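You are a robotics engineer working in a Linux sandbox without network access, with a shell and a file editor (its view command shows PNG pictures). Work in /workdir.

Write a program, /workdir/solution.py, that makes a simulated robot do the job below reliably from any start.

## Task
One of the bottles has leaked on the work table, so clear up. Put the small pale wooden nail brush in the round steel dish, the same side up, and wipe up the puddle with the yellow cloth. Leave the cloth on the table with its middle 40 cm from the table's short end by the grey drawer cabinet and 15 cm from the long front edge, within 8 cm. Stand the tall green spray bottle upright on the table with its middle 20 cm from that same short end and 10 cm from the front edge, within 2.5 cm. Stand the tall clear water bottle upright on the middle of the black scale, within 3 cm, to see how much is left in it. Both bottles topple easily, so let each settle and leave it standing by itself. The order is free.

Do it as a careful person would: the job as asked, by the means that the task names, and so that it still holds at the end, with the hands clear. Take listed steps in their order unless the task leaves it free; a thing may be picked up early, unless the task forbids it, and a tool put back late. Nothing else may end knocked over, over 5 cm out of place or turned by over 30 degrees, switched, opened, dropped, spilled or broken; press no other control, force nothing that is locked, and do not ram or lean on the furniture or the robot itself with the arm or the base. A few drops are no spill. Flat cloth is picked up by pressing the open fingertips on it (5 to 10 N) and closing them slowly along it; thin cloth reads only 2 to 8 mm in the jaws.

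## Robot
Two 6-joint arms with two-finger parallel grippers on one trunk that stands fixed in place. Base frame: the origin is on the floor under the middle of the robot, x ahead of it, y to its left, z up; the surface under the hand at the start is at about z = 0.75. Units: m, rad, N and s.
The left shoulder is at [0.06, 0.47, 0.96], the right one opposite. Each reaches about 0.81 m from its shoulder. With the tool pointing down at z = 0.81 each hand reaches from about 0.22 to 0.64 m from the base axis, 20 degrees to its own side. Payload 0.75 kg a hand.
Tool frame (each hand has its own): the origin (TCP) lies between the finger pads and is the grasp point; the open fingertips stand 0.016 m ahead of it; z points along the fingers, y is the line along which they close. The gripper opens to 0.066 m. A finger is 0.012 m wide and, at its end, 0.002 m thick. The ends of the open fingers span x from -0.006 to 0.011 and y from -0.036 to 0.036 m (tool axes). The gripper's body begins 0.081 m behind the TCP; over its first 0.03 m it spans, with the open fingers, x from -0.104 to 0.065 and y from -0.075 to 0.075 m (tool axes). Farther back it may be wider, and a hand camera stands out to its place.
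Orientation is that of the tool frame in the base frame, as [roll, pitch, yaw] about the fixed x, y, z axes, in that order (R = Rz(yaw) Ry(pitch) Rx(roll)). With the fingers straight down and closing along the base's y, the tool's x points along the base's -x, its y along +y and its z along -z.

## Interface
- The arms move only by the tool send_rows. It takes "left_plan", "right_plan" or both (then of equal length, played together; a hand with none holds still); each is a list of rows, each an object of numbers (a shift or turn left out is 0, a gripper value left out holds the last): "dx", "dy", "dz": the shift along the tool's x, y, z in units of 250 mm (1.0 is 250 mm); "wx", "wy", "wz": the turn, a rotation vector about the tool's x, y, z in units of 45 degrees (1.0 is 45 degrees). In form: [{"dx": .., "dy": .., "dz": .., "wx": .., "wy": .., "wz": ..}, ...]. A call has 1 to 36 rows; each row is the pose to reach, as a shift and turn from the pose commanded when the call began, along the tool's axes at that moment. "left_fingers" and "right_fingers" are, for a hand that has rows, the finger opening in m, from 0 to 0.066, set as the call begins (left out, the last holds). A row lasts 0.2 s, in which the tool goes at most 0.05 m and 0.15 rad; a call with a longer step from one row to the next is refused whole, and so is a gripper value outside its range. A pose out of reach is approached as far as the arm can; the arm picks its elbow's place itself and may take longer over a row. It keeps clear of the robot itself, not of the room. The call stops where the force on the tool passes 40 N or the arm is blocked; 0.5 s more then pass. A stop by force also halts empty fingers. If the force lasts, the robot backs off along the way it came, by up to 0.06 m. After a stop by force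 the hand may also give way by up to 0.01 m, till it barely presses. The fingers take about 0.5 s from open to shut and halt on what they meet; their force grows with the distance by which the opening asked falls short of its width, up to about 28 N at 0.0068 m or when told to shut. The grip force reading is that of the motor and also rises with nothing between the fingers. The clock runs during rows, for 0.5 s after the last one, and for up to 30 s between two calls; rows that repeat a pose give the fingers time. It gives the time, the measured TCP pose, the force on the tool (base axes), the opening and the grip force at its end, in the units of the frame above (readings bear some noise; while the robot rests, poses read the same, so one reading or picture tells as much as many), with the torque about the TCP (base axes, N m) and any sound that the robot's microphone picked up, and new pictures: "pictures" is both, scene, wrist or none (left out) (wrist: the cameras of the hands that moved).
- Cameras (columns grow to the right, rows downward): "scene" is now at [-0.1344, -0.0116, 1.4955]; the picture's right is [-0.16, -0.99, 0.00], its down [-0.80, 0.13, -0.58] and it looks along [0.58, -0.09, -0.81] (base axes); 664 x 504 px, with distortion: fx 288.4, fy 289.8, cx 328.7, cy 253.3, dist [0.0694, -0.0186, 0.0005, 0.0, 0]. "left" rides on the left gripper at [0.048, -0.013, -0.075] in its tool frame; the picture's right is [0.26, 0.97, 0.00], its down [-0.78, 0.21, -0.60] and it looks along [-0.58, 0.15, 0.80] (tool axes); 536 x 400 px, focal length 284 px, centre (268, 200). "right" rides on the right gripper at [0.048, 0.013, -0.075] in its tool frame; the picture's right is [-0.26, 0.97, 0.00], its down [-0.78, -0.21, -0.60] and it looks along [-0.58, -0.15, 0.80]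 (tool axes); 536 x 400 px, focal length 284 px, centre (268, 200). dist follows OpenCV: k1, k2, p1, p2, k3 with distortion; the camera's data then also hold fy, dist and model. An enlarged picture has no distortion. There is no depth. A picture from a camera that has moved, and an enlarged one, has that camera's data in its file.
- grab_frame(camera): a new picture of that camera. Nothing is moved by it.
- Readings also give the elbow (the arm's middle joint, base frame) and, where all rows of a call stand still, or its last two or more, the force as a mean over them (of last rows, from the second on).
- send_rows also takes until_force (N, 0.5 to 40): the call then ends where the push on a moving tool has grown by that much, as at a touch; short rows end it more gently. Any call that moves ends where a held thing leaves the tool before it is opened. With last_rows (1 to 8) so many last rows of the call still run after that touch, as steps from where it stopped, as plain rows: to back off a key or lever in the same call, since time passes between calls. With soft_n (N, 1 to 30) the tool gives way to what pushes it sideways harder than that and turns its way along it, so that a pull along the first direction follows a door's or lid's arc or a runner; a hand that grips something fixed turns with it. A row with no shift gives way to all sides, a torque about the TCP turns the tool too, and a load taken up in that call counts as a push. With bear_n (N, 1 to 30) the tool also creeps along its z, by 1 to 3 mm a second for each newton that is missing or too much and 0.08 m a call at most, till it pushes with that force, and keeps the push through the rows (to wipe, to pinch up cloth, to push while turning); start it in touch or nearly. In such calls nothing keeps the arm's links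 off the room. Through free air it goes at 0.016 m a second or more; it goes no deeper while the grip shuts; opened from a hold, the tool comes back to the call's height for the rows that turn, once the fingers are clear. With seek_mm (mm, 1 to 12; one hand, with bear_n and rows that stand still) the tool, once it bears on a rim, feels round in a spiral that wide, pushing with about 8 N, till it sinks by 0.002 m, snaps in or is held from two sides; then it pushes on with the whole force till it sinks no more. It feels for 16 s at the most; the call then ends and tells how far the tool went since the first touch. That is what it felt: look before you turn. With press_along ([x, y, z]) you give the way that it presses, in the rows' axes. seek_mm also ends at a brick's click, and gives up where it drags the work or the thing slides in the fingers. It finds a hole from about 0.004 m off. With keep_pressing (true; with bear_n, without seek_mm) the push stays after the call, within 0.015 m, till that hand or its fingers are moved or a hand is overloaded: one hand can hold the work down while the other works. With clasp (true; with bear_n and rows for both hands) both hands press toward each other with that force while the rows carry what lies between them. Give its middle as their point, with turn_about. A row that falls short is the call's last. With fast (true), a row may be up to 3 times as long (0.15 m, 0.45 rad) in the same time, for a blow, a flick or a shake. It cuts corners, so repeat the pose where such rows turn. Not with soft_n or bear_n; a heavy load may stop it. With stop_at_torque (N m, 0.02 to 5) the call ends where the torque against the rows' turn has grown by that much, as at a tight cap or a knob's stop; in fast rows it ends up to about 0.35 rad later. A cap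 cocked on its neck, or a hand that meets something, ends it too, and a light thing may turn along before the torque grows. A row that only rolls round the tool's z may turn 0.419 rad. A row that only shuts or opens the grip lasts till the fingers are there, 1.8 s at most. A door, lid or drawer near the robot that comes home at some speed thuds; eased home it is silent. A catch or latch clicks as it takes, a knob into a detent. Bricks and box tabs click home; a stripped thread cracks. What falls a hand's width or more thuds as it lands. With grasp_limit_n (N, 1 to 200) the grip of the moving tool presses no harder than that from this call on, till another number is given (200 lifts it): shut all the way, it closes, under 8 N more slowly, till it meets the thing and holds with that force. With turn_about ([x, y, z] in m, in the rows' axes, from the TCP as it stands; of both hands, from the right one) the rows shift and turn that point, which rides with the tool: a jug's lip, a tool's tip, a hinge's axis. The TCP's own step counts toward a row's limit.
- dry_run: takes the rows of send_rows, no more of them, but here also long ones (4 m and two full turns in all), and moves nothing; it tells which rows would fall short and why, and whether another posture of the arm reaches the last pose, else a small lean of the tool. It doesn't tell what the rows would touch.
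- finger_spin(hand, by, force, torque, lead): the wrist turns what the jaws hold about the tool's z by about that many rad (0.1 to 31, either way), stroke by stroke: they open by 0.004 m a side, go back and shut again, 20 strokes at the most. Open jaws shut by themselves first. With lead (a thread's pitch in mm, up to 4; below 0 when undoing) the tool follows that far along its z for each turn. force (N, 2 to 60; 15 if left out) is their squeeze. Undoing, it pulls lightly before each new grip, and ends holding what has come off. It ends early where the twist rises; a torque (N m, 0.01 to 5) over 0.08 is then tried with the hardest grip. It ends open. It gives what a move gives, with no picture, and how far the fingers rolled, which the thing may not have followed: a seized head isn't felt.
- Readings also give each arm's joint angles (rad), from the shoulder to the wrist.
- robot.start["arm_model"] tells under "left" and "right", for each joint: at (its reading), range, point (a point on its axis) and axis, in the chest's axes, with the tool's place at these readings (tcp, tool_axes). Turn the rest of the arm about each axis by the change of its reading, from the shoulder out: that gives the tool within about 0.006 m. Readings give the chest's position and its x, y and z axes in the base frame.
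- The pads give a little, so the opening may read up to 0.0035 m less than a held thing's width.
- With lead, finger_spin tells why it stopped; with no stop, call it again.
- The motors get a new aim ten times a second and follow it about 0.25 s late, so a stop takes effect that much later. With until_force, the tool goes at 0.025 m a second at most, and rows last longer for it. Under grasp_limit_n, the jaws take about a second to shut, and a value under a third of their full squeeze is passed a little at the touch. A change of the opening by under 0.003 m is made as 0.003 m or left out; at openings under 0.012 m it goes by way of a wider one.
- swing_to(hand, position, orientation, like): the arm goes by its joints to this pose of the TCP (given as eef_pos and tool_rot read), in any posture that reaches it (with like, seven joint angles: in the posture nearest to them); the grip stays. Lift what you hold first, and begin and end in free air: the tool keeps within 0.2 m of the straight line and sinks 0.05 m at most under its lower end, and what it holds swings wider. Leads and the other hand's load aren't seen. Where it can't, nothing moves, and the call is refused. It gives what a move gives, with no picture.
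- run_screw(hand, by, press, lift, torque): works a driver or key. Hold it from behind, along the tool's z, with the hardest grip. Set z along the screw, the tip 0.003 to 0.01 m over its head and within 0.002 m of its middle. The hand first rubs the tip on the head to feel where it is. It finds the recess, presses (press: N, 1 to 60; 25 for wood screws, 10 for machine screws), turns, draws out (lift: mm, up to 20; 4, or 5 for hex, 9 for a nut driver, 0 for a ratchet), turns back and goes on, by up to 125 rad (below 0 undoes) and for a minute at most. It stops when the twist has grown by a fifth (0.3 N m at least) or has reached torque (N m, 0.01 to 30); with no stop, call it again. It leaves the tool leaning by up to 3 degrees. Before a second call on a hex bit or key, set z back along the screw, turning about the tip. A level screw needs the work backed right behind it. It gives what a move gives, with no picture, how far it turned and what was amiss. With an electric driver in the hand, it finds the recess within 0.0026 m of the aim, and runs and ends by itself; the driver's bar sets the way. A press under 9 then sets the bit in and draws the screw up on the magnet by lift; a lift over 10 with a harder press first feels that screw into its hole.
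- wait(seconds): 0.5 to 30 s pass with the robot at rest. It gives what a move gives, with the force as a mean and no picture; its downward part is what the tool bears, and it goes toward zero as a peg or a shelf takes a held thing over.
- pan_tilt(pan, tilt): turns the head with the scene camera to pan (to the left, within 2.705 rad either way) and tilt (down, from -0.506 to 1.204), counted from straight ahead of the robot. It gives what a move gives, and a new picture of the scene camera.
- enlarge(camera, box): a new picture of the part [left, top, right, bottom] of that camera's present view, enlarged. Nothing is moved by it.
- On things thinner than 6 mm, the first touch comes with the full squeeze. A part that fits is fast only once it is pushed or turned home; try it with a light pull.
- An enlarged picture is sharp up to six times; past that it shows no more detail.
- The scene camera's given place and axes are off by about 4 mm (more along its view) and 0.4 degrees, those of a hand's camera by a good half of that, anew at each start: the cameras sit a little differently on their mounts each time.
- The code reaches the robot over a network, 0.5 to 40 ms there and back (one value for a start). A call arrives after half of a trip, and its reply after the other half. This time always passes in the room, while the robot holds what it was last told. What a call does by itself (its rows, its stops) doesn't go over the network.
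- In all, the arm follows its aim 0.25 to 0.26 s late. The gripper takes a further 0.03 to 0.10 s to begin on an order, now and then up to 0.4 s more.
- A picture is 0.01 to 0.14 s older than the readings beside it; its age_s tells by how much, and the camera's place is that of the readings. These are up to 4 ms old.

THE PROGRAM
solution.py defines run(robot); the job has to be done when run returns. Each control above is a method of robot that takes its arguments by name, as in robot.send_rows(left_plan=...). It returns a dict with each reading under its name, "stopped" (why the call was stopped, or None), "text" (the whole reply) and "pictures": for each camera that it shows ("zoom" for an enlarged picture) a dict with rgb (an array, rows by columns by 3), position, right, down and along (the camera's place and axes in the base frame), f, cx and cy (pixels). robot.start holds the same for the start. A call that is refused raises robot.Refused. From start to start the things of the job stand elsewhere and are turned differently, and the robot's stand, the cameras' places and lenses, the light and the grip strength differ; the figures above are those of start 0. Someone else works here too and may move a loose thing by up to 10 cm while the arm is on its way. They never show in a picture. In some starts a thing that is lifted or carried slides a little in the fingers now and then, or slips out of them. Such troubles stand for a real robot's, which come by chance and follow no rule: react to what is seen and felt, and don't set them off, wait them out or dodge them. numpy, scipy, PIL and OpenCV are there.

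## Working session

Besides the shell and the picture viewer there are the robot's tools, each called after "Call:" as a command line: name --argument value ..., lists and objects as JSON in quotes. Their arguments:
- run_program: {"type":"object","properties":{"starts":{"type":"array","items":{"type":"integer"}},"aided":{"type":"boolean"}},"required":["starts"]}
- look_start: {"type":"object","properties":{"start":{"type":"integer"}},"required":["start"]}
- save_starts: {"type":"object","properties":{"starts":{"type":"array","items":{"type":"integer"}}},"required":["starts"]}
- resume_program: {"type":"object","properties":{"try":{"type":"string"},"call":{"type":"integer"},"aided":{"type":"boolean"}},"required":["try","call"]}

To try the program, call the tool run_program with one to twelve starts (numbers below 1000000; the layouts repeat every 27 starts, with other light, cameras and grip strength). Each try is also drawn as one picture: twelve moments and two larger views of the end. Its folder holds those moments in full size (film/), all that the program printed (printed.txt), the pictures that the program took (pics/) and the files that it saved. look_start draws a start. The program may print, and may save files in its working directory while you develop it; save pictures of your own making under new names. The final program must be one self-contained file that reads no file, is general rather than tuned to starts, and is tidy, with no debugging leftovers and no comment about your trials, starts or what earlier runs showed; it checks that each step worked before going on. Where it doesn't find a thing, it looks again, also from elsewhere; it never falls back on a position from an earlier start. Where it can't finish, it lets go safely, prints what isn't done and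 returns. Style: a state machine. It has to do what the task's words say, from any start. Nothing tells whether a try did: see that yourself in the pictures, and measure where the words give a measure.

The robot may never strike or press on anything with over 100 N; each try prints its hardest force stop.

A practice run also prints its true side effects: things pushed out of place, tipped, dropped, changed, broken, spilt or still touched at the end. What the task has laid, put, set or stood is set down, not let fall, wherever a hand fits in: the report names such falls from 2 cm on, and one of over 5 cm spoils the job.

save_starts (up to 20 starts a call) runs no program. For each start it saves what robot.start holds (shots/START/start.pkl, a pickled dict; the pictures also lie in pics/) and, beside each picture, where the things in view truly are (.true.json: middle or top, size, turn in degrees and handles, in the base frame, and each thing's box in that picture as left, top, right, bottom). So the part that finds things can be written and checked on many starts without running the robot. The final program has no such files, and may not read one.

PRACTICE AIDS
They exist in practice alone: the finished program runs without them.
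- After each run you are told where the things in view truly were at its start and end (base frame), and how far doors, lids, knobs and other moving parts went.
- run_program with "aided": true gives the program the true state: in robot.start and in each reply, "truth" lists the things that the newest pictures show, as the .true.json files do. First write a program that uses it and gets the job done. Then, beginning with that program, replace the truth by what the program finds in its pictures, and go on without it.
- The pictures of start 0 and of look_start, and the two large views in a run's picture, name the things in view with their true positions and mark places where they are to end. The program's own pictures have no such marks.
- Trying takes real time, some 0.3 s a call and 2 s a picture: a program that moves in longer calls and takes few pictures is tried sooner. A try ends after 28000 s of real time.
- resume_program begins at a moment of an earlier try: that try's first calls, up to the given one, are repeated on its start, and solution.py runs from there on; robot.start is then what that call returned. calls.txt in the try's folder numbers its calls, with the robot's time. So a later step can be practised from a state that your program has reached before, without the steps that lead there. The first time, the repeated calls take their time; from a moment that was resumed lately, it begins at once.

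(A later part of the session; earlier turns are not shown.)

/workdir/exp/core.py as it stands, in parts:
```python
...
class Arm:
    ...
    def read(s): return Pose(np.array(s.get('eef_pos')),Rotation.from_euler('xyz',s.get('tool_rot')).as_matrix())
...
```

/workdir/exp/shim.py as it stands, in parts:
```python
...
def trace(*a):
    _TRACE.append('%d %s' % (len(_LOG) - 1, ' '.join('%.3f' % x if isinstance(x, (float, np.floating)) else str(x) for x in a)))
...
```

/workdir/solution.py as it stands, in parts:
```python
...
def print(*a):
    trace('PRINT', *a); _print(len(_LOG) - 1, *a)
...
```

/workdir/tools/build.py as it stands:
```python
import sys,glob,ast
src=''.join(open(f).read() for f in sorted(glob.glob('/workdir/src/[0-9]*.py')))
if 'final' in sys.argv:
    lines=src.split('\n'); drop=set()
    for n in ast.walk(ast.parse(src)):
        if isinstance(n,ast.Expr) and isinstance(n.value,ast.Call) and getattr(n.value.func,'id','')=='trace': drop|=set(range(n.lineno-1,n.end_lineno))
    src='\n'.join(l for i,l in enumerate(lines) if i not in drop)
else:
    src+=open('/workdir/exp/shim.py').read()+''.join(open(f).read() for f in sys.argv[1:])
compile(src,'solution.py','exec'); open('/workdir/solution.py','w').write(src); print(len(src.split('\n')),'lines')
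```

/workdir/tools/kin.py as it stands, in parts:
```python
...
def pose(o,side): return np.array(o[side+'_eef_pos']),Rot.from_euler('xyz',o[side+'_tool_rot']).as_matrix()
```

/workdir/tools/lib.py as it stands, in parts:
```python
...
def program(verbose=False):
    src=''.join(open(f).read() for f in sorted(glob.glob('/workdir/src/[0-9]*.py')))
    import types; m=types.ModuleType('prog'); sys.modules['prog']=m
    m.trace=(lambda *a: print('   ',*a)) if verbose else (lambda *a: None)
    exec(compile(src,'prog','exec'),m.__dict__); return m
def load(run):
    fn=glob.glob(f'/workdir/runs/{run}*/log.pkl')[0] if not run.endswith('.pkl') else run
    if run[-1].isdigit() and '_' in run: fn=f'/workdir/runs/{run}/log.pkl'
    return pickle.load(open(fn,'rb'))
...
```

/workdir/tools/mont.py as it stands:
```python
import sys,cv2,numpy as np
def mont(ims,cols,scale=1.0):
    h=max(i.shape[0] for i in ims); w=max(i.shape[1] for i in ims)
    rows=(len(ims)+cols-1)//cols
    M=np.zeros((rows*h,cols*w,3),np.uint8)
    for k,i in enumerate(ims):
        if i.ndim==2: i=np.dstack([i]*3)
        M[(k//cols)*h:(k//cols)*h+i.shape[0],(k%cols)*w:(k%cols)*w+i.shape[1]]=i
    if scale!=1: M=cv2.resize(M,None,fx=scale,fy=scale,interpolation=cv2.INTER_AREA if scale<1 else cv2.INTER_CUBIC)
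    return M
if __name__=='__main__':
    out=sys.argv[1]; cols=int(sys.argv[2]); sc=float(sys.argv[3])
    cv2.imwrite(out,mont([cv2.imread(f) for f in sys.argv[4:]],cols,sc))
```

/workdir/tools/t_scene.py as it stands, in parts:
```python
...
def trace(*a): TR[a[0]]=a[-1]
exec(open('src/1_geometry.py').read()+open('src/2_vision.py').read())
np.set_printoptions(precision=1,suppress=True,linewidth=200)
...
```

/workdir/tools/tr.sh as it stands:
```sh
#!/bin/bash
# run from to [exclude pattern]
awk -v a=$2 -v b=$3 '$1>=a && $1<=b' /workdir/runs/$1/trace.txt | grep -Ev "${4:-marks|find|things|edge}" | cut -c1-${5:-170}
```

```bash
cd /workdir && cat > exp/slip.py <<'E'
import numpy as np
from scipy.spatial.transform import Rotation as Rot
LIMIT=8; NAME='soot brush'; S='left'
def run(robot):
    def show(tag,o):
        tr=o.get('truth'); t=[t for t in (tr['things'] if isinstance(tr,dict) else tr or []) if t['name']==NAME]
        print(tag,o['time_s'],o[S+'_eef_pos'],o[S+'_finger_gap'],o[S+'_gripper_force'],[(x.get('centre'),x.get('yaw'),x.get('tilt')) for x in t],o['stopped'])
    def go(o,d,n,**k):
        R=Rot.from_euler('xyz',o[S+'_tool_rot']).as_matrix(); v=np.array(d)@R/0.25
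        return robot.send_rows(**{S+'_plan':[dict(dx=float(v[0]*(i+1)/n),dy=float(v[1]*(i+1)/n),dz=float(v[2]*(i+1)/n)) for i in range(n)]},**k)
    o=robot.send_rows(**{S+'_plan':[{}]*8,S+'_fingers':0.0},grasp_limit_n=LIMIT); show('shut',o)
    for i in range(9):
        o=go(o,[0,0,0.01],2); show('up',o)
        if o['stopped']: break
    for i in range(6):
        if o['stopped']: break
        o=go(o,[0,0.03,0],4); show('side',o)
    show('wait',robot.wait(seconds=1))
E
cp exp/slip.py solution.py
```

```text
(no output)
```

Call:
resume_program --try "011_start24" --call 60 --aided true

```text
start 24: the program ran to its end; ended at 85 s after 9 calls; force stops 0; side effects: soot brush was let fall 3 cm into its place; picture: runs/012_start24/film.png
truly, at the start (base frame, m): soot brush middle [0.52, 0.074, 0.767], turned 99.0 degrees; dish top [0.696, 0.408, 0.764], turned 11.0 degrees; yellow wiping cloth middle [0.648, 0.178, 0.751], its own corners [[0.559, 0.271, 0.751], [0.554, 0.094, 0.752], [0.731, 0.087, 0.751], [0.737, 0.264, 0.751]], 100% lying open; work table front strip top [0.4, -0.09, 0.75], turned -90.0 degrees; surface cleaner middle [0.419, -0.057, 0.862], turned 0.0 degrees; water bottle middle [0.44, -0.13, 0.856], turned -90.0 degrees; kitchen scale pan top [0.428, -0.29, 0.768], turned -90.0 degrees; surface cleaner trigger middle [0.389, -0.057, 0.93], turned to -0.0 degrees (shut 0.0, open 20.0); lid middle [0.44, -0.13, 0.96], turned -90.0 degrees; kitchen scale middle [0.41, -0.29, 0.759], turned -90.0 degrees; kitchen scale tare button middle [0.324, -0.345, 0.769], slid to -0.0 (shut 0.0, open 0.002); aluminium block middle [0.572, -0.025, 0.76], turned -101.0 degrees; steel tag middle [0.577, -0.117, 0.755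], turned -99.0 degrees; aluminium block middle [0.584, 0.043, 0.76], turned -63.0 degrees; steel tag middle [0.577, -0.249, 0.755], turned -73.0 degrees; brass disc middle [0.627, -0.107, 0.755], turned -90.0 degrees
truly, at the end (base frame, m): soot brush middle [0.51, 0.077, 0.767], turned 86.0 degrees; yellow wiping cloth middle [0.648, 0.178, 0.751], its own corners [[0.559, 0.271, 0.751], [0.554, 0.094, 0.752], [0.731, 0.087, 0.751], [0.737, 0.264, 0.751]], 100% lying open; work table front strip top [0.4, -0.09, 0.75], turned -90.0 degrees; surface cleaner middle [0.419, -0.057, 0.862], turned 0.0 degrees; water bottle middle [0.427, -0.289, 0.874], turned -107.0 degrees; kitchen scale pan top [0.428, -0.29, 0.768], turned -90.0 degrees; aluminium block middle [0.584, 0.043, 0.76], turned -63.0 degrees; aluminium block middle [0.572, -0.025, 0.76], turned -101.0 degrees; slate coaster middle [0.685, 0.005, 0.759], turned -84.0 degrees; slate coaster middle [0.685, 0.005, 0.753], turned -93.0 degrees; surface cleaner trigger middle [0.389, -0.057, 0.93], turned to -0.0 degrees (shut 0.0, open 20.0); steel tag middle [0.577, -0.117, 0.755], turned -99.0 degrees; lid middle [0.427, -0.289, 0.978], turned -107.0 degrees; brass disc middle [0.627, -0.107, 0.755], turned -90.0 degrees; brass disc middle [0.679, -0.107, 0.755], turned -90.0 degrees; brass disc middle [0.653, -0.137, 0.755], turned -90.0 degrees
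truly, parts that move: surface cleaner trigger turns from 0 (shut) to 20 (open) degrees: -0 at the start, -0 to -0 on the way, -0 at the end; kitchen scale tare button slides from 0 (shut) to 2 (open) mm: -0 at the start, -0 to -0 on the way, -0 at the end; bath start button slides from 0 (shut) to 2 (open) mm: -0 at the start, -0 to -0 on the way, -0 at the end
shut 76.6 [0.5183, 0.0802, 0.7767] 0.0356 7.5 [([0.519, 0.073, 0.767], 99.0, 0)] None
up 77.5 [0.5164, 0.0813, 0.7768] 0.0356 7.8 [([0.517, 0.074, 0.767], 99.0, 0)] None
up 78.5 [0.5139, 0.0828, 0.7769] 0.0356 8.5 [([0.514, 0.076, 0.767], 99.0, 1)] None
up 79.4 [0.5123, 0.0839, 0.7804] 0.0356 7.5 [([0.512, 0.077, 0.771], 99.0, 1)] None
up 80.3 [0.5117, 0.0843, 0.7892] 0.0356 7.6 [([0.512, 0.078, 0.78], 99.0, 1)] None
up 81.2 [0.5114, 0.0844, 0.8002] 0.0356 8.1 [([0.511, 0.078, 0.791], 99.0, 1)] None
up 82.2 [0.5123, 0.0839, 0.8102] 0.033 0.1 [([0.51, 0.077, 0.767], 86.0, 0)] None
up 83.8 [0.5136, 0.0848, 0.818] 0.0031 0.1 [([0.51, 0.077, 0.767], 86.0, 0)] stopped in row 1 (left hand): the held thing left the tool; the commanded pose is now the measured one
wait 85.3 [0.5134, 0.0846, 0.8182] 0.0 24.4 [([0.51, 0.077, 0.767], 86.0, 0)] None
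```

```bash
cd /workdir && sed 's/^LIMIT=8/LIMIT=200/' exp/slip.py > solution.py
```

```text
(no output)
```

Call:
resume_program --try "011_start24" --call 60 --aided true

```text
start 24: the program ran to its end; ended at 93 s after 17 calls; force stops 0; side effects: soot brush is still touched; picture: runs/013_start24/film.png
truly, at the start (base frame, m): soot brush middle [0.52, 0.074, 0.767], turned 99.0 degrees; dish top [0.696, 0.408, 0.764], turned 11.0 degrees; yellow wiping cloth middle [0.648, 0.178, 0.751], its own corners [[0.559, 0.271, 0.751], [0.554, 0.094, 0.752], [0.731, 0.087, 0.751], [0.737, 0.264, 0.751]], 100% lying open; work table front strip top [0.4, -0.09, 0.75], turned -90.0 degrees; surface cleaner middle [0.419, -0.057, 0.862], turned 0.0 degrees; water bottle middle [0.44, -0.13, 0.856], turned -90.0 degrees; kitchen scale pan top [0.428, -0.29, 0.768], turned -90.0 degrees; surface cleaner trigger middle [0.389, -0.057, 0.93], turned to -0.0 degrees (shut 0.0, open 20.0); lid middle [0.44, -0.13, 0.96], turned -90.0 degrees; kitchen scale middle [0.41, -0.29, 0.759], turned -90.0 degrees; kitchen scale tare button middle [0.324, -0.345, 0.769], slid to -0.0 (shut 0.0, open 0.002); aluminium block middle [0.572, -0.025, 0.76], turned -101.0 degrees; steel tag middle [0.577, -0.117, 0.755], turned -99.0 degrees; aluminium block middle [0.584, 0.043, 0.76], turned -63.0 degrees; steel tag middle [0.577, -0.249, 0.755], turned -73.0 degrees; brass disc middle [0.627, -0.107, 0.755], turned -90.0 degrees
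truly, at the end (base frame, m): soot brush middle [0.514, 0.253, 0.839], turned 99.0 degrees; yellow wiping cloth middle [0.648, 0.178, 0.751], its own corners [[0.559, 0.271, 0.751], [0.554, 0.094, 0.752], [0.731, 0.087, 0.751], [0.737, 0.264, 0.751]], 100% lying open; work table front strip top [0.4, -0.09, 0.75], turned -90.0 degrees; surface cleaner middle [0.419, -0.057, 0.862], turned 0.0 degrees; water bottle middle [0.427, -0.289, 0.874], turned -107.0 degrees; kitchen scale pan top [0.428, -0.29, 0.768], turned -90.0 degrees; lid middle [0.427, -0.289, 0.978], turned -107.0 degrees; aluminium block middle [0.584, 0.043, 0.76], turned -63.0 degrees; steel parts dish middle [0.696, 0.408, 0.771], turned 11.0 degrees; spoilt marked tag middle [0.785, 0.18, 0.751], turned -111.0 degrees; tray side clamp middle [0.44, -0.685, 0.976], slid to 0.0 (shut 0.0, open 0.064); aluminium block middle [0.572, -0.025, 0.76], turned -101.0 degrees; slate coaster middle [0.685, 0.005, 0.759], turned -84.0 degrees; slate coaster middle [0.685, 0.005, 0.753], turned -93.0 degrees; surface cleaner trigger middle [0.389, -0.057, 0.93], turned to -0.0 degrees (shut 0.0, open 20.0); bath lid middle [0.873, 0.28, 0.865], turned to -0.0 degrees (shut 0.0, open 100.0)
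truly, parts that move: surface cleaner trigger turns from 0 (shut) to 20 (open) degrees: -0 at the start, -0 to -0 on the way, -0 at the end; kitchen scale tare button slides from 0 (shut) to 2 (open) mm: -0 at the start, -0 to -0 on the way, -0 at the end; tray side clamp slides from 0 (shut) to 64 (open) mm: 0 at the start, 0 to 0 on the way, 0 at the end; bath lid turns from 0 (shut) to 100 (open) degrees: -0 at the start, -0 to -0 on the way, -0 at the end
shut 75.4 [0.5184, 0.0806, 0.7773] 0.035 30.7 [([0.519, 0.073, 0.767], 99.0, 0)] None
up 76.4 [0.5173, 0.0808, 0.7774] 0.035 31.4 [([0.518, 0.073, 0.767], 99.0, 0)] None
up 77.3 [0.5141, 0.0828, 0.7777] 0.035 31.1 [([0.514, 0.075, 0.767], 99.0, 1)] None
up 78.2 [0.5126, 0.0839, 0.7812] 0.035 30.2 [([0.513, 0.076, 0.771], 99.0, 2)] None
up 79.1 [0.5122, 0.0843, 0.7895] 0.035 30.8 [([0.512, 0.077, 0.779], 99.0, 2)] None
up 80.0 [0.5115, 0.0845, 0.8003] 0.035 30.9 [([0.512, 0.077, 0.79], 99.0, 2)] None
up 81.0 [0.5122, 0.0841, 0.8087] 0.035 30.9 [([0.512, 0.077, 0.799], 99.0, 2)] None
up 81.9 [0.5118, 0.0842, 0.8201] 0.035 30.6 [([0.512, 0.077, 0.81], 99.0, 2)] None
up 82.8 [0.5121, 0.084, 0.8288] 0.035 31.0 [([0.512, 0.077, 0.819], 99.0, 2)] None
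up 83.7 [0.5118, 0.0843, 0.8403] 0.035 30.8 [([0.512, 0.077, 0.83], 99.0, 2)] None
side 85.1 [0.5136, 0.1109, 0.8455] 0.035 31.3 [([0.514, 0.104, 0.835], 99.0, 1)] None
side 86.4 [0.5139, 0.1411, 0.847] 0.035 31.1 [([0.514, 0.134, 0.837], 99.0, 1)] None
side 87.7 [0.5133, 0.1712, 0.8481] 0.035 31.1 [([0.514, 0.164, 0.838], 99.0, 1)] None
side 89.0 [0.5132, 0.2014, 0.8482] 0.035 30.5 [([0.514, 0.194, 0.838], 99.0, 1)] None
side 90.3 [0.5129, 0.2309, 0.8484] 0.035 31.1 [([0.514, 0.224, 0.838], 99.0, 1)] None
side 91.7 [0.5138, 0.2599, 0.8489] 0.035 30.2 [([0.515, 0.253, 0.838], 99.0, 1)] None
wait 93.2 [0.5131, 0.2604, 0.8494] 0.035 31.0 [([0.514, 0.253, 0.839], 99.0, 1)] None
```

```bash
cd /workdir && python tools/build.py >/dev/null; echo ---23; tools/tr.sh 011_start23 92 121; echo ---109; tools/tr.sh 011_start109 88 130 'marks|find|things|edge|look|refit|unco'; echo ---12;  tools/tr.sh 011_start12 48 66 'marks|find|edge| at '
```

```text
---23
92 look left True [ 1.7393 -0.6591  1.6265] [-4.1294 -4.6071 -0.8085]
95 uncovered 0
96 at left [0.443  0.0803 1.0191] [ 0.0862 -3.7781  3.5624] 0.066
97 look left True [ 1.6507 -0.3525  1.5151] [-3.4844 -5.4438  0.4458]
97 refit 0.676 [1.7936 0.9556 0.    ] 1.888
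98 at left [0.4721 0.0871 0.9944] [-1.3772  2.4327 -3.0743] 0.066
99 at left [0.4742 0.0845 0.9956] [ 0.7213 -0.1617 -1.8743] 0.066
100 look left True [ 1.8017 -0.4644  1.3244] [-5.1168 -5.737  -0.7922]
100 refit 0.667 [-2.6354  1.5939  0.    ] 1.438
101 at left [0.4901 0.086  0.9622] [-0.2798 -1.2304  5.2078] 0.066
102 at left [0.4916 0.0878 0.9576] [1.2242 0.6379 0.6078] 0.066
103 look left True [ 1.6192 -0.2444  1.1914] [-4.1711 -6.2669  0.6616]
103 refit 0.651 [0.7841 5.5177 0.    ] 10.227
104 at left [0.472  0.0916 0.9836] [  0.134    1.9506 -13.9585] 0.066
105 at left [0.4726 0.089  0.9901] [ 0.7289 -0.6296 -7.4585] 0.066
106 at left [0.4729 0.0878 0.9944] [ 1.0264 -1.9197 -3.1585] 0.066
107 look left True [ 1.9875 -0.7211  1.474 ] [-5.0629 -5.4486 -0.2544]
107 refit 0.674 [-0.6329 -5.1866  0.    ] -8.147
108 at left [0.4903 0.0871 0.9671] [-0.1742 -0.7153 10.1456] 0.066
109 at left [0.4908 0.0877 0.9627] [ 0.3268 -0.1252  5.7456] 0.066
110 at left [0.4899 0.0893 0.9622] [-0.5723  1.4669  5.2456] 0.066
111 at left [0.4911 0.0887 0.9583] [0.6281 0.8626 1.3456] 0.066
112 look left True [ 1.8533 -0.5651  1.1337] [-5.6969 -5.8922 -0.4804]
112 refit 0.627 [-2.5432  7.673   0.    ] 11.417
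113 at left [0.4675 0.0897 0.9906] [-1.3387 -1.885  -6.9006] 0.066
114 at left [0.4681 0.0902 0.9965] [-0.738  -1.3963 -1.0006] 0.066
115 look left True [ 2.1575 -0.8219  1.5352] [-5.1129 -5.5402 -0.4818]
115 refit 0.672 [ 2.226  -9.0217  0.    ] -13.542
116 at left [0.4931 0.0862 0.9604] [2.9211 0.0144 3.4182] 0.066
117 at left [0.491  0.0874 0.953 ] [ 0.8204  1.2205 -3.9818] 0.066
118 at left [0.4897 0.0873 0.9529] [-0.4809  1.1325 -4.0818] 0.066
119 at left [0.4897 0.086  0.9542] [-0.4822 -0.1549 -2.7818] 0.066
120 at left [0.4896 0.0858 0.9557] [-0.5825 -0.3521 -1.2818] 0.066
121 look left True [ 1.7976 -0.2752  1.3121] [-4.0452 -6.4526  0.3585]
121 refit 0.633 [4.119  4.3191 0.    ] 7.549
121 PRINT approach: the hand does not get square over the spray bottle
121 state recover
---109
92 at left [ 0.2871 -0.0325  1.0174] [-3.6004  0.9522  1.8321] 0.066
94 at left [ 0.3249 -0.0459  0.9978] [ 0.3737 -0.006   0.3191] 0.066
96 at left [ 0.3445 -0.0449  0.9572] [ 1.1868 -0.3352  0.1658] 0.066
97 state grasp
98 at left [ 0.3444 -0.0437  0.9542] [ 0.1996 -0.3    -1.7   ] 0.024
99 at left [ 0.3445 -0.0437  0.9542] [ 0.0989 -0.0001  0.    ] 0.024
99 state carry
100 TRUTH surface cleaner [ 0.338 -0.048  0.88 ] 2.000 1 [0.767, 0.992]
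100 at left [ 0.3434 -0.0428  0.9714] [-1.0931  0.9006 -7.606 ] 0.024
101 TRUTH surface cleaner [ 0.339 -0.051  0.886] 2.000 0 [0.774, 0.999]
101 at left [ 0.3439 -0.044   0.9782] [-0.5913 -0.2992 -0.806 ] 0.024
102 STOPPED stopped in row 4 (left hand): the force on the tool passed its limit at 40 N (the readings are from after the stop); the commanded pose is now the measured on
102 TRUTH surface cleaner [ 0.337 -0.039  0.863] 3.000 2 [0.749, 0.978]
102 PRINT carry: the left arm was stopped: stopped in row 4 (left hand): the force on the tool passed its limit at 40 N (the readings are from after the stop); the comman
102 state recover
103 at left [ 0.3435 -0.037   0.9548] [-1.1741 -1.8974  0.    ] 0.024
104 TRUTH surface cleaner [ 0.333 -0.038  0.863] 3.000 1 [0.75, 0.976]
104 at left [ 0.3438 -0.0378  0.9542] [ 0.3016 -0.7998 -0.6   ] 0.034
105 TRUTH surface cleaner [ 0.332 -0.035  0.862] 3.000 0 [0.75, 0.975]
105 at left [ 0.3439 -0.0378  0.956 ] [ 0.0989 -0.0001  1.8   ] 0.066
106 at left [ 0.3255 -0.0396  0.9967] [ 0.2568  0.6033 -0.1483] 0.066
107 at left [ 0.2732 -0.0142  1.0349] [  2.0503  -4.6002 -15.106 ] 0.066
107 state survey
108 at left [0.3235 0.4456 1.1228] [-6.462   5.5955  2.794 ] 0.066
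111 state choose
111 state approach
111 move spray bottle left [ 0.3354 -0.0309  0.957 ] 0.076 0.300 [0.3787 0.3249 0.957 ] 0.076 2 0.892
112 at left [ 0.279  -0.0001  1.0461] [ 3.3936  1.6777 -3.906 ] 0.066
117 at left [ 0.2867 -0.0139  1.0227] [-2.7337  0.2216  3.6001] 0.066
119 at left [ 0.3232 -0.0308  0.9975] [ 0.05    0.8104 -2.5322] 0.066
121 at left [ 0.335  -0.0313  0.9489] [-1.4287 -1.5231 -8.124 ] 0.066
122 at left [ 0.3371 -0.0293  0.9447] [  0.7385   0.4666 -12.324 ] 0.066
123 at left [ 0.3366 -0.0276  0.9531] [ 0.2341  2.1652 -3.924 ] 0.066
124 at left [ 0.3374 -0.0292  0.9584] [1.035  0.5655 1.376 ] 0.066
125 state grasp
126 at left [ 0.3369 -0.0289  0.9615] [-0.8898 -0.0975  4.3   ] 0.024
127 at left [ 0.3365 -0.0289  0.9616] [-0.3957  0.001   0.1   ] 0.024
127 state carry
128 TRUTH surface cleaner [ 0.332 -0.037  0.891] 5.000 1 [0.778, 1.004]
128 at left [ 0.3361 -0.0285  0.9903] [-0.3981  0.4005 11.299 ] 0.024
129 STOPPED stopped in row 4 (left hand): the force on the tool passed its limit at 40 N (the readings are from after the stop); the commanded pose is now the measured on
129 TRUTH surface cleaner [ 0.331 -0.023  0.863] 5.000 1 [0.75, 0.976]
129 PRINT carry: the left arm was stopped: stopped in row 4 (left hand): the force on the tool passed its limit at 40 N (the readings are from after the stop); the comman
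129 state recover
130 at left [ 0.3361 -0.0193  0.9616] [-1.0803 -1.2951  0.    ] 0.024
---12
50 things {'scale': (array([ 0.3642, -0.2794,  0.75  ]), 0.18758836941498164), 'water bottle': (array([ 0.3798, -0.2787,  0.768 ]), 0.0), 'spray bottle': (array([ 0.4173,
50 state choose
50 state approach
50 move brush left [0.4498 0.2725 0.775 ] -0.165 0.150 [0.426 0.416 0.789] -0.165 2 0.429
52 look left True [ 1.1511 -1.366  -3.0971] [-1.0137  6.3379  1.4396]
55 uncovered 0
57 look left True [ 1.2269 -1.3302 -3.6659] [-1.6681  7.2331  0.578 ]
57 refit 0.925 [-1.0465 -2.5112  0.    ] -0.544
60 look left False [ 1.2269 -1.3302 -3.6659] [-1.6681  7.2331  0.578 ]
60 refit 0.935 [ 0.5953 -0.0428  0.    ] 0.057
63 look left False [ 1.2269 -1.3302 -3.6659] [-1.6681  7.2331  0.578 ]
63 refit 0.893 [-16.1952   2.1271   0.    ] 0.658
63 PRINT approach: the brush is no longer where it was
63 state recover
```

```bash
cd /workdir && echo ---3; tools/tr.sh 011_start3 76 110 'marks|edge| at |look|find [swd]' 120;  tools/tr.sh 011_start3 136 146 'marks|edge|look|find' 140; tools/tr.sh 011_start3 214 240 'marks|edge|look|find' 140; for s in 3 4 6 19; do grep -o "^[0-9]* things.*" runs/011_start$s/trace.txt | sed -E "s/ things.*('dish.*)/ \1/" | sed 's/array//g' | cut -c1-130 | head -5; done
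```

```text
---3
76 TRUTH soot brush [0.577 0.235 0.843] 26.000 1 [0.825, 0.861]
77 TRUTH soot brush [0.611 0.266 0.826] 20.000 0 [0.808, 0.843]
78 TRUTH soot brush [0.647 0.301 0.825] 14.000 2 [0.806, 0.843]
78 state set_down
82 uncovered 0
83 TRUTH soot brush [0.65  0.302 0.825] 14.000 2 [0.806, 0.843]
84 TRUTH soot brush [0.653 0.301 0.783] 13.000 2 [0.765, 0.802]
85 TRUTH soot brush [0.655 0.301 0.781] 13.000 0 [0.764, 0.798]
86 down [8.7951 0.0291 6.2747]
90 state survey
94 find brush 0.887
94 things {'scale': (array([ 0.3558, -0.3363,  0.75  ]), -0.10613281502947754), 'water bottle': (array([ 0.3726, -0.3323
94 state choose
94 state approach
94 move brush left [0.6533 0.3043 0.789 ] 0.222 0.450 [0.636 0.318 0.789] 0.222 2 1.027
99 uncovered 0
101 refit 0.834 [-0.4138  3.9549  0.    ] -0.615
103 refit 0.702 [-3.203   2.2549  0.    ] 4.400
109 refit 0.332 [1.0067 0.9308 0.    ] -0.544
109 PRINT approach: the brush is no longer where it was
109 state recover
136 TRUTH surface cleaner [ 0.286 -0.058  0.887] 23.000 1 [0.774, 1.0]
136 at right [ 0.2874 -0.0549  0.9789] [-0.1632  0.1322 -0.1288] 0.024
137 TRUTH surface cleaner [ 0.288 -0.012  0.886] 35.000 1 [0.773, 0.999]
137 at right [ 0.2883 -0.0097  0.9776] [-1.1558 -0.5067 -1.4288] 0.024
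138 TRUTH surface cleaner [0.291 0.037 0.89 ] 47.000 2 [0.776, 1.004]
138 at right [0.2901 0.0389 0.98  ] [-1.3328  2.1742  0.9712] 0.024
139 TRUTH surface cleaner [0.296 0.08  0.89 ] 58.000 1 [0.776, 1.003]
139 at right [0.2939 0.0821 0.979 ] [ 0.614  -0.4897 -0.0288] 0.024
140 STOPPED stopped in row 6 (right hand): the force on the tool passed its limit at 40 N (the readings are from after the stop); the comman
140 TRUTH surface cleaner [0.298 0.126 0.887] 70.000 1 [0.774, 1.001]
140 PRINT carry: the right arm was stopped: stopped in row 6 (right hand): the force on the tool passed its limit at 40 N (the readings are 
140 state recover
141 TRUTH surface cleaner [0.298 0.128 0.862] 70.000 0 [0.75, 0.975]
141 at right [0.2954 0.1314 0.9507] [ -0.1026   3.0909 -25.3   ] 0.024
142 at right [0.2953 0.1317 0.9506] [-0.1004  0.2985 -0.1   ] 0.024
143 at right [0.2963 0.1306 0.9499] [ 1.0028 -1.0902 -0.7   ] 0.034
144 at right [0.2957 0.1296 0.9505] [-0.6004 -1.0013  0.6   ] 0.066
145 at right [0.2892 0.1134 0.976 ] [  0.4192   1.852  -15.1356] 0.066
146 at right [0.271  0.0656 1.0504] [-0.6131 -1.0945  0.3712] 0.066
146 state survey
214 at left [0.5897 0.1295 0.7753] [-0.288   1.5002 -4.7133] 0.066
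215 at left [0.5879 0.1295 0.7738] [-2.0811  1.4843 -6.2133] 0.066
216 under 1.000
217 TRUTH yellow wiping cloth [0.6   0.126 0.751] None None None
217 at left [0.5927 0.1263 0.7675] [ 4.8    -3.2001 -6.3   ] 0.066
218 at left [0.5929 0.126  0.7675] [ 0.2009 -0.3022  0.    ] 0.066
219 TRUTH yellow wiping cloth [0.596 0.127 0.755] None None None
219 at left [0.5936 0.1246 0.7675] [ 0.7053 -1.4122  0.    ] 0.003
220 at left [0.5937 0.1246 0.7675] [0.0996 0.0009 0.    ] 0.003
221 TRUTH yellow wiping cloth [0.58  0.133 0.828] None None None
221 at left [0.5859 0.1311 0.878 ] [ -4.0827   3.0879 -40.0133] 0.003
222 cloth 0.700 0.003
223 TRUTH yellow wiping cloth [0.276 0.046 0.89 ] None None None
223 at left [0.2912 0.0221 0.9321] [ 3.1616 -0.0073 14.0867] 0.003
223 state wipe
224 TRUTH yellow wiping cloth [0.27  0.043 0.887] None None None
224 at left [0.286  0.0189 0.929 ] [-2.0545 -3.2371 10.9867] 0.003
225 cloth 0.550 0.003
226 TRUTH yellow wiping cloth [0.266 0.028 0.768] None None None
226 at left [0.2888 0.0238 0.7798] [ 0.7341  1.6957 -3.1687] 0.003
227 TRUTH yellow wiping cloth [0.267 0.027 0.763] None None None
227 at left [0.2906 0.0216 0.7661] [  1.7866  -2.2848 -13.7   ] 0.003
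228 at left [0.2908 0.0216 0.7659] [ 0.1962  0.0043 -0.2   ] 0.003
229 TRUTH yellow wiping cloth [0.265 0.009 0.761] None None None
229 at left [0.2876 0.003  0.7614] [-6.0532 -0.2419 -4.5   ] 0.003
230 TRUTH yellow wiping cloth [0.258 0.004 0.758] None None None
230 at left [ 0.2699 -0.0024  0.7603] [ 6.9999  2.7077 -1.1   ] 0.003
231 TRUTH yellow wiping cloth [0.25  0.032 0.756] None None None
231 at left [0.2625 0.0311 0.7598] [ 6.5438  1.3007 -0.5   ] 0.003
231 state inspect
232 TRUTH yellow wiping cloth [0.382 0.068 0.863] None None None
232 at left [0.3954 0.0684 0.9045] [ -7.3271  -5.7003 -13.4687] 0.003
233 cloth 0.250 0.003
233 PRINT inspect: the cloth is not in the fingers
233 state recover
234 TRUTH yellow wiping cloth [0.385 0.075 0.76 ] None None None
234 at left [0.3974 0.0647 0.9068] [1.2818 0.0195 0.9   ] 0.009
235 at left [0.3985 0.0655 0.9064] [ 1.0768  0.7247 -0.4   ] 0.066
236 at left [0.4023 0.0615 0.9508] [-1.7389  1.2094  0.0571] 0.066
237 at left [0.3614 0.1107 1.0323] [  2.5847  -3.5601 -17.6598] 0.066
237 state survey
238 at left [0.3314 0.4409 1.1249] [1.4161 0.8673 4.9402] 0.066
8 'dish': (([0.634, 0.318, 0.75 ]), 0.0), 'brush': (([0.4224, 0.1123, 0.75  ]), 48.26514556778647)}
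49 'dish': (([0.634, 0.318, 0.75 ]), 0.0), 'brush': (([0.4224, 0.1123, 0.75  ]), 48.181394343634814)}
94 'dish': (([0.636, 0.318, 0.75 ]), 0.0), 'brush': (([0.6533, 0.3043, 0.764 ]), 12.711928728689527)}
117 'dish': (([0.636, 0.318, 0.75 ]), 0.0), 'brush': (([0.6535, 0.305 , 0.764 ]), 12.13145530895819)}
150 'dish': (([0.636, 0.318, 0.75 ]), 0.0), 'brush': (([0.6537, 0.3049, 0.764 ]), 12.393347485490711)}
8 'dish': (([0.504, 0.37 , 0.75 ]), 0.0), 'brush': (([0.3145, 0.1785, 0.75  ]), 27.938709197904185)}
48 'dish': (([0.504, 0.37 , 0.75 ]), 0.0), 'brush': (([0.3142, 0.1784, 0.75  ]), 28.11908733927036)}
86 'dish': (([0.504, 0.37 , 0.75 ]), 0.0), 'brush': (([0.5145, 0.3659, 0.764 ]), 27.561568081124697)}
123 'dish': (([0.504, 0.37 , 0.75 ]), 0.0), 'brush': (([0.5146, 0.366 , 0.764 ]), 27.507138796786514)}
163 'dish': (([0.504, 0.37 , 0.75 ]), 0.0), 'brush': (([ 0.5439, -0.175 ,  0.75  ]), 90.11434767276103)}
9 'dish': (([0.5 , 0.44, 0.75]), 0.0), 'brush': (([0.299 , 0.2805, 0.75  ]), 36.07448299910048)}
49 'dish': (([0.5 , 0.44, 0.75]), 0.0), 'brush': (([0.2989, 0.2806, 0.75  ]), 36.271406656735266)}
87 'dish': (([0.5 , 0.44, 0.75]), 0.0), 'brush': (([0.4981, 0.4382, 0.764 ]), 97.15968394325239)}
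126 'dish': (([0.5 , 0.44, 0.75]), 0.0), 'brush': (([ 0.5387, -0.1215,  0.75  ]), 88.44391316067625)}
141 'dish': (([0.5 , 0.44, 0.75]), 0.0), 'brush': (([ 0.5385, -0.1192,  0.75  ]), 89.22461484692975)}
9 'dish': (([0.446, 0.442, 0.75 ]), 0.0), 'brush': (([0.2951, 0.2883, 0.75  ]), 106.76982927100154)}
49 'dish': (([0.446, 0.442, 0.75 ]), 0.0), 'brush': (([0.2951, 0.2883, 0.75  ]), 106.81265953377404)}
89 'dish': (([0.446, 0.444, 0.75 ]), 0.0), 'brush': (([0.452 , 0.4369, 0.764 ]), 14.862136794310643)}
129 'dish': (([0.446, 0.444, 0.75 ]), 0.0), 'brush': (([ 0.4971, -0.1194,  0.75  ]), 89.25824736536555)}
149 'dish': (([0.446, 0.444, 0.75 ]), 0.0), 'brush': (([ 0.497 , -0.1193,  0.75  ]), 89.26659216437353)}
```

```bash
cd /workdir && cat > /tmp/c.py <<'E'
import sys; sys.path.insert(0,'/workdir/tools')
from kin import *
np.set_printoptions(precision=3,suppress=True,linewidth=200)
rows=[]
for fn in sorted(glob.glob('/workdir/runs/011*/log.pkl')):
    log=pickle.load(open(fn,'rb'))
    for i,(n,k,o) in enumerate(log):
        for side in ('left','right'):
            if n=='send_rows' and side+'_plan' in k:
                p,R=pose(o,side); w=p-0.1997*R[:,2]-np.array([0.06,0.47 if side=='left' else -0.47,0.96])
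                rows.append((np.linalg.norm(w),np.linalg.norm(o[side+'_ft_force']),o[side+'_gripper_force']>20,bool(o['stopped'])))
                if o['stopped']: print(fn[-22:],i,np.linalg.norm(w),o[side+'_ft_force'],o[side+'_joint angles'], log[i-1][2][side+'_joint angles'],log[i-1][2][side+'_ft_force'])
A=np.array(rows)
for a in np.r_[0.3,0.4,0.45,0.5,np.arange(0.52,0.61,0.01)]:
    b=a+(0.01 if a>0.51 else 0.02 if a>0.49 else 0.05 if a>.35 else .1)
    for h in (0,1):
        S=A[(A[:,0]>=a)&(A[:,0]<b)&(A[:,2]==h)]
        if len(S): print('%.2f'%a,'held' if h else 'free',len(S),np.percentile(S[:,1],[50,90,100]).round(),end='   |  ')
    print()
E
python /tmp/c.py
```

```text
s/011_start109/log.pkl 102 0.5903520401571128 [-9.9, 28.4, -9.3] [1.204, 0.834, 0.0, 0.644, -0.426, 1.553, 1.183] [1.213, 0.866, 0.0, 0.51, -0.431, 1.613, 1.164] [-10.9, 27.8, -12.4]
s/011_start109/log.pkl 129 0.5844951480159692 [-11.0, 26.5, -10.3] [1.161, 0.763, 0.0, 0.728, -0.295, 1.567, 1.192] [1.169, 0.798, 0.0, 0.569, -0.298, 1.648, 1.185] [-11.4, 30.7, -13.2]
uns/011_start3/log.pkl 140 0.5905916300762131 [-8.3, -17.2, -7.4] [1.197, 0.81, 0.0, 0.644, -0.031, 1.237, -0.007] [1.201, 0.581, 0.0, 1.047, -0.134, 1.068, 0.234] [-10.4, -27.2, -12.4]
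0.30 free 68 [ 7. 10. 12.]   |  0.30 held 102 [ 8. 16. 19.]   |  
0.40 free 94 [10. 15. 16.]   |  0.40 held 103 [15. 20. 22.]   |  
0.45 free 147 [12. 16. 19.]   |  0.45 held 121 [16. 22. 24.]   |  
0.50 free 86 [10. 20. 24.]   |  0.50 held 69 [16. 24. 27.]   |  
0.52 free 59 [16. 23. 25.]   |  0.52 held 42 [13. 25. 30.]   |  
0.53 free 80 [15. 23. 26.]   |  0.53 held 43 [17. 28. 30.]   |  
0.54 free 69 [12. 24. 27.]   |  0.54 held 51 [12. 26. 29.]   |  
0.55 free 190 [13. 24. 29.]   |  0.55 held 26 [17. 28. 32.]   |  
0.56 free 129 [14. 29. 31.]   |  0.56 held 31 [12. 30. 32.]   |  
0.57 free 75 [24. 30. 34.]   |  0.57 held 19 [15. 29. 31.]   |  
0.58 free 38 [21. 32. 35.]   |  0.58 held 22 [23. 33. 34.]   |  
0.59 free 7 [26. 31. 31.]   |  0.59 held 8 [27. 35. 35.]   |  
0.60 free 1 [23. 23. 23.]   |  
```

```bash
cd /workdir && cat > tools/moved.py <<'E'
import sys,glob,re,numpy as np
# things that changed place while they were not the one being handled (or before the grasp)
for fn in sorted(glob.glob(f'/workdir/runs/{sys.argv[1]}*/trace.txt')):
    T={};name=None;state=None
    for l in open(fn):
        w=l.split(); i=int(w[0])
        if w[1]=='move': name={'water':'water bottle','brush':'soot brush','spray':'surface cleaner','cloth':'yellow wiping'}[w[2]]
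        if w[1]=='state': state=w[2]
        if w[1]=='TRUTH':
            n=' '.join(w[2:4]) if w[2]!='dish' else 'dish'; p=np.array(re.findall(r'\[([-\d. e]+)\]',l)[0].split(),float)
            if n in T and (n!=name or state in('approach','survey','choose')) and np.linalg.norm(p-T[n])>0.004: print(fn.split('/')[-2],i,state,name,'|',n,T[n],'->',p)
            T[n]=p
E
python tools/moved.py 01; python - <<'E'
import sys; sys.path.insert(0,'/workdir/tools')
from lib import *
for fn in sorted(glob.glob('/workdir/runs/00*/log.pkl')):
    log=pickle.load(open(fn,'rb')); T={}
    for i,(n,k,o) in enumerate(log):
        tr=o.get('truth')
        for t in (tr['things'] if isinstance(tr,dict) else tr or []):
            c=np.array(t.get('centre',t.get('top')))
            if t['name'] in('soot brush','surface cleaner','water bottle','kitchen scale','dish','yellow wiping cloth'):
                if t['name'] in T and np.linalg.norm(c-T[t['name']])>0.02 and not fn.split('/')[-2][:3] in('007','008','009'): print(fn.split('/')[-2],i,n,t['name'],T[t['name']],c,t.get('yaw'),o['left_eef_pos'],o['right_eef_pos'],o['time_s'],[ (e[2]['left_eef_pos']) for e in log[i-2:i]])
                T[t['name']]=c
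E
```

```text
006_start109 14 send_rows soot brush [0.473 0.116 0.767] [0.483 0.137 0.767] 72.0 [0.4777, 0.133, 0.8535] [0.3324, -0.4432, 1.1229] 18.7 [[0.3188, 0.3291, 1.0487], [0.4536, 0.1591, 1.0561]]
006_start109 15 send_rows soot brush [0.483 0.137 0.767] [0.498 0.169 0.767] 72.0 [0.4529, 0.1544, 1.0382] [0.3321, -0.4431, 1.1228] 20.6 [[0.4536, 0.1591, 1.0561], [0.4777, 0.133, 0.8535]]
```

```bash
cd /workdir && cp -r src /tmp/src_v1 && grep -h "find brush" runs/011_start{4,6,19}/trace.txt | awk '{print $4}' | tr '\n' ' '; echo; grep -h "find scale" runs/011*/trace.txt | awk '{print $4}' | sort | sed -n '1p;10p;50p;$p' | tr '\n' ' '; echo; grep -h "find spray" runs/011*/trace.txt | awk '{print $5}' | sort | head -24| tr '\n' ' '; echo;  grep -h "find water" runs/011*/trace.txt | awk '{print $5}' | sort | head -12| tr '\n' ' '; echo; grep -h "find dish" runs/011*/trace.txt | awk '{print $4}' | sort | head -3| tr '\n' ' '; echo; for r in runs/011*/; do grep -h " table " $r/trace.txt | cut -c1-110; grep -h "TRUTH water" $r/trace.txt | head -1 | cut -c1-50;  done 2>/dev/null | paste - - | sed 's/table Table(corner=array//; s/TRUTH water bottle//'; grep -h " wet " runs/011*/trace.txt | cut -c1-150
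cat > tools/sub.py <<'E'
def sub(f,a,b,n=1):
    s=open(f).read(); assert s.count(a)==n,(f,a,s.count(a)); open(f,'w').write(s.replace(a,b))
def between(f,a,b,new):
    "replace from a (inclusive) up to b (exclusive)"
    s=open(f).read(); assert s.count(a)==1,(a,s.count(a)); i=s.index(a); j=s.index(b,i+1) if b else len(s); open(f,'w').write(s[:i]+new+s[j:])
G,V,A,PL,J=['/workdir/src/'+x for x in ('1_geometry.py','2_vision.py','3_arm.py','4_plan.py','5_job.py')]
E
```

```text
0.911 0.911 0.896 0.895 0.577 0.585 0.584 0.583 0.584 0.578 0.578 0.585 0.903 0.902 0.853 0.580 0.587 0.587 0.587 0.908 0.910 0.844 0.599 0.599 0.601 0.603 0.602 0.601 0.601 0.601 
0.804 0.812 0.871 0.935 
0.000 0.000 0.000 0.000 0.000 0.000 0.000 0.286 0.315 0.315 0.315 0.315 0.315 0.316 0.574 0.581 0.582 0.585 0.588 0.596 0.604 0.629 0.633 0.648 
0.717 0.718 0.718 0.718 0.720 0.725 0.726 0.728 0.729 0.735 0.779 0.779 
0.320 0.335 0.337 
10 ([0.222, 0.421, 0.75 ]), inward=0.0)	1  [ 0.39  -0.18   0.856] -90.00
9 ([0.2802, 0.5142, 0.75  ]), inward=-0.008726646259971549)	1  [ 0.44  -0.08   0.856] -90.00
9 ([0.2706, 0.5247, 0.75  ]), inward=-0.004363323129985774)	1  [ 0.44  -0.08   0.856] -90.00
8 ([0.227, 0.48 , 0.75 ]), inward=0.0)	1  [ 0.39  -0.13   0.856] -90.00
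9 ([0.1774, 0.4712, 0.75  ]), inward=-0.013089969389957545)	1  [ 0.34  -0.13   0.856] -90.00
9 ([0.1806, 0.513 , 0.75  ]), inward=-0.004363323129985774)	1  [ 0.34  -0.08   0.856] -90.00
8 ([0.179 , 0.4781, 0.75  ]), inward=-0.008726646259971549)	1  [ 0.34  -0.13   0.856] -90.00
9 ([0.2699, 0.4703, 0.75  ]), inward=-0.008726646259971549)	1  [ 0.44  -0.13   0.856] -90.00
8 ([0.221, 0.42 , 0.75 ]), inward=0.0)	1  [ 0.39  -0.18   0.856] -90.00
8 ([0.2294, 0.4665, 0.75  ]), inward=-0.013089969389957545)	1  [ 0.39  -0.13   0.856] -90.00
9 ([0.2253, 0.5097, 0.75  ]), inward=-0.008726646259971549)	1  [ 0.39  -0.08   0.856] -90.00
199 wet []
207 wet []
212 wet []
162 wet []
288 wet []
166 wet []
291 wet []
282 wet []
186 wet []
```

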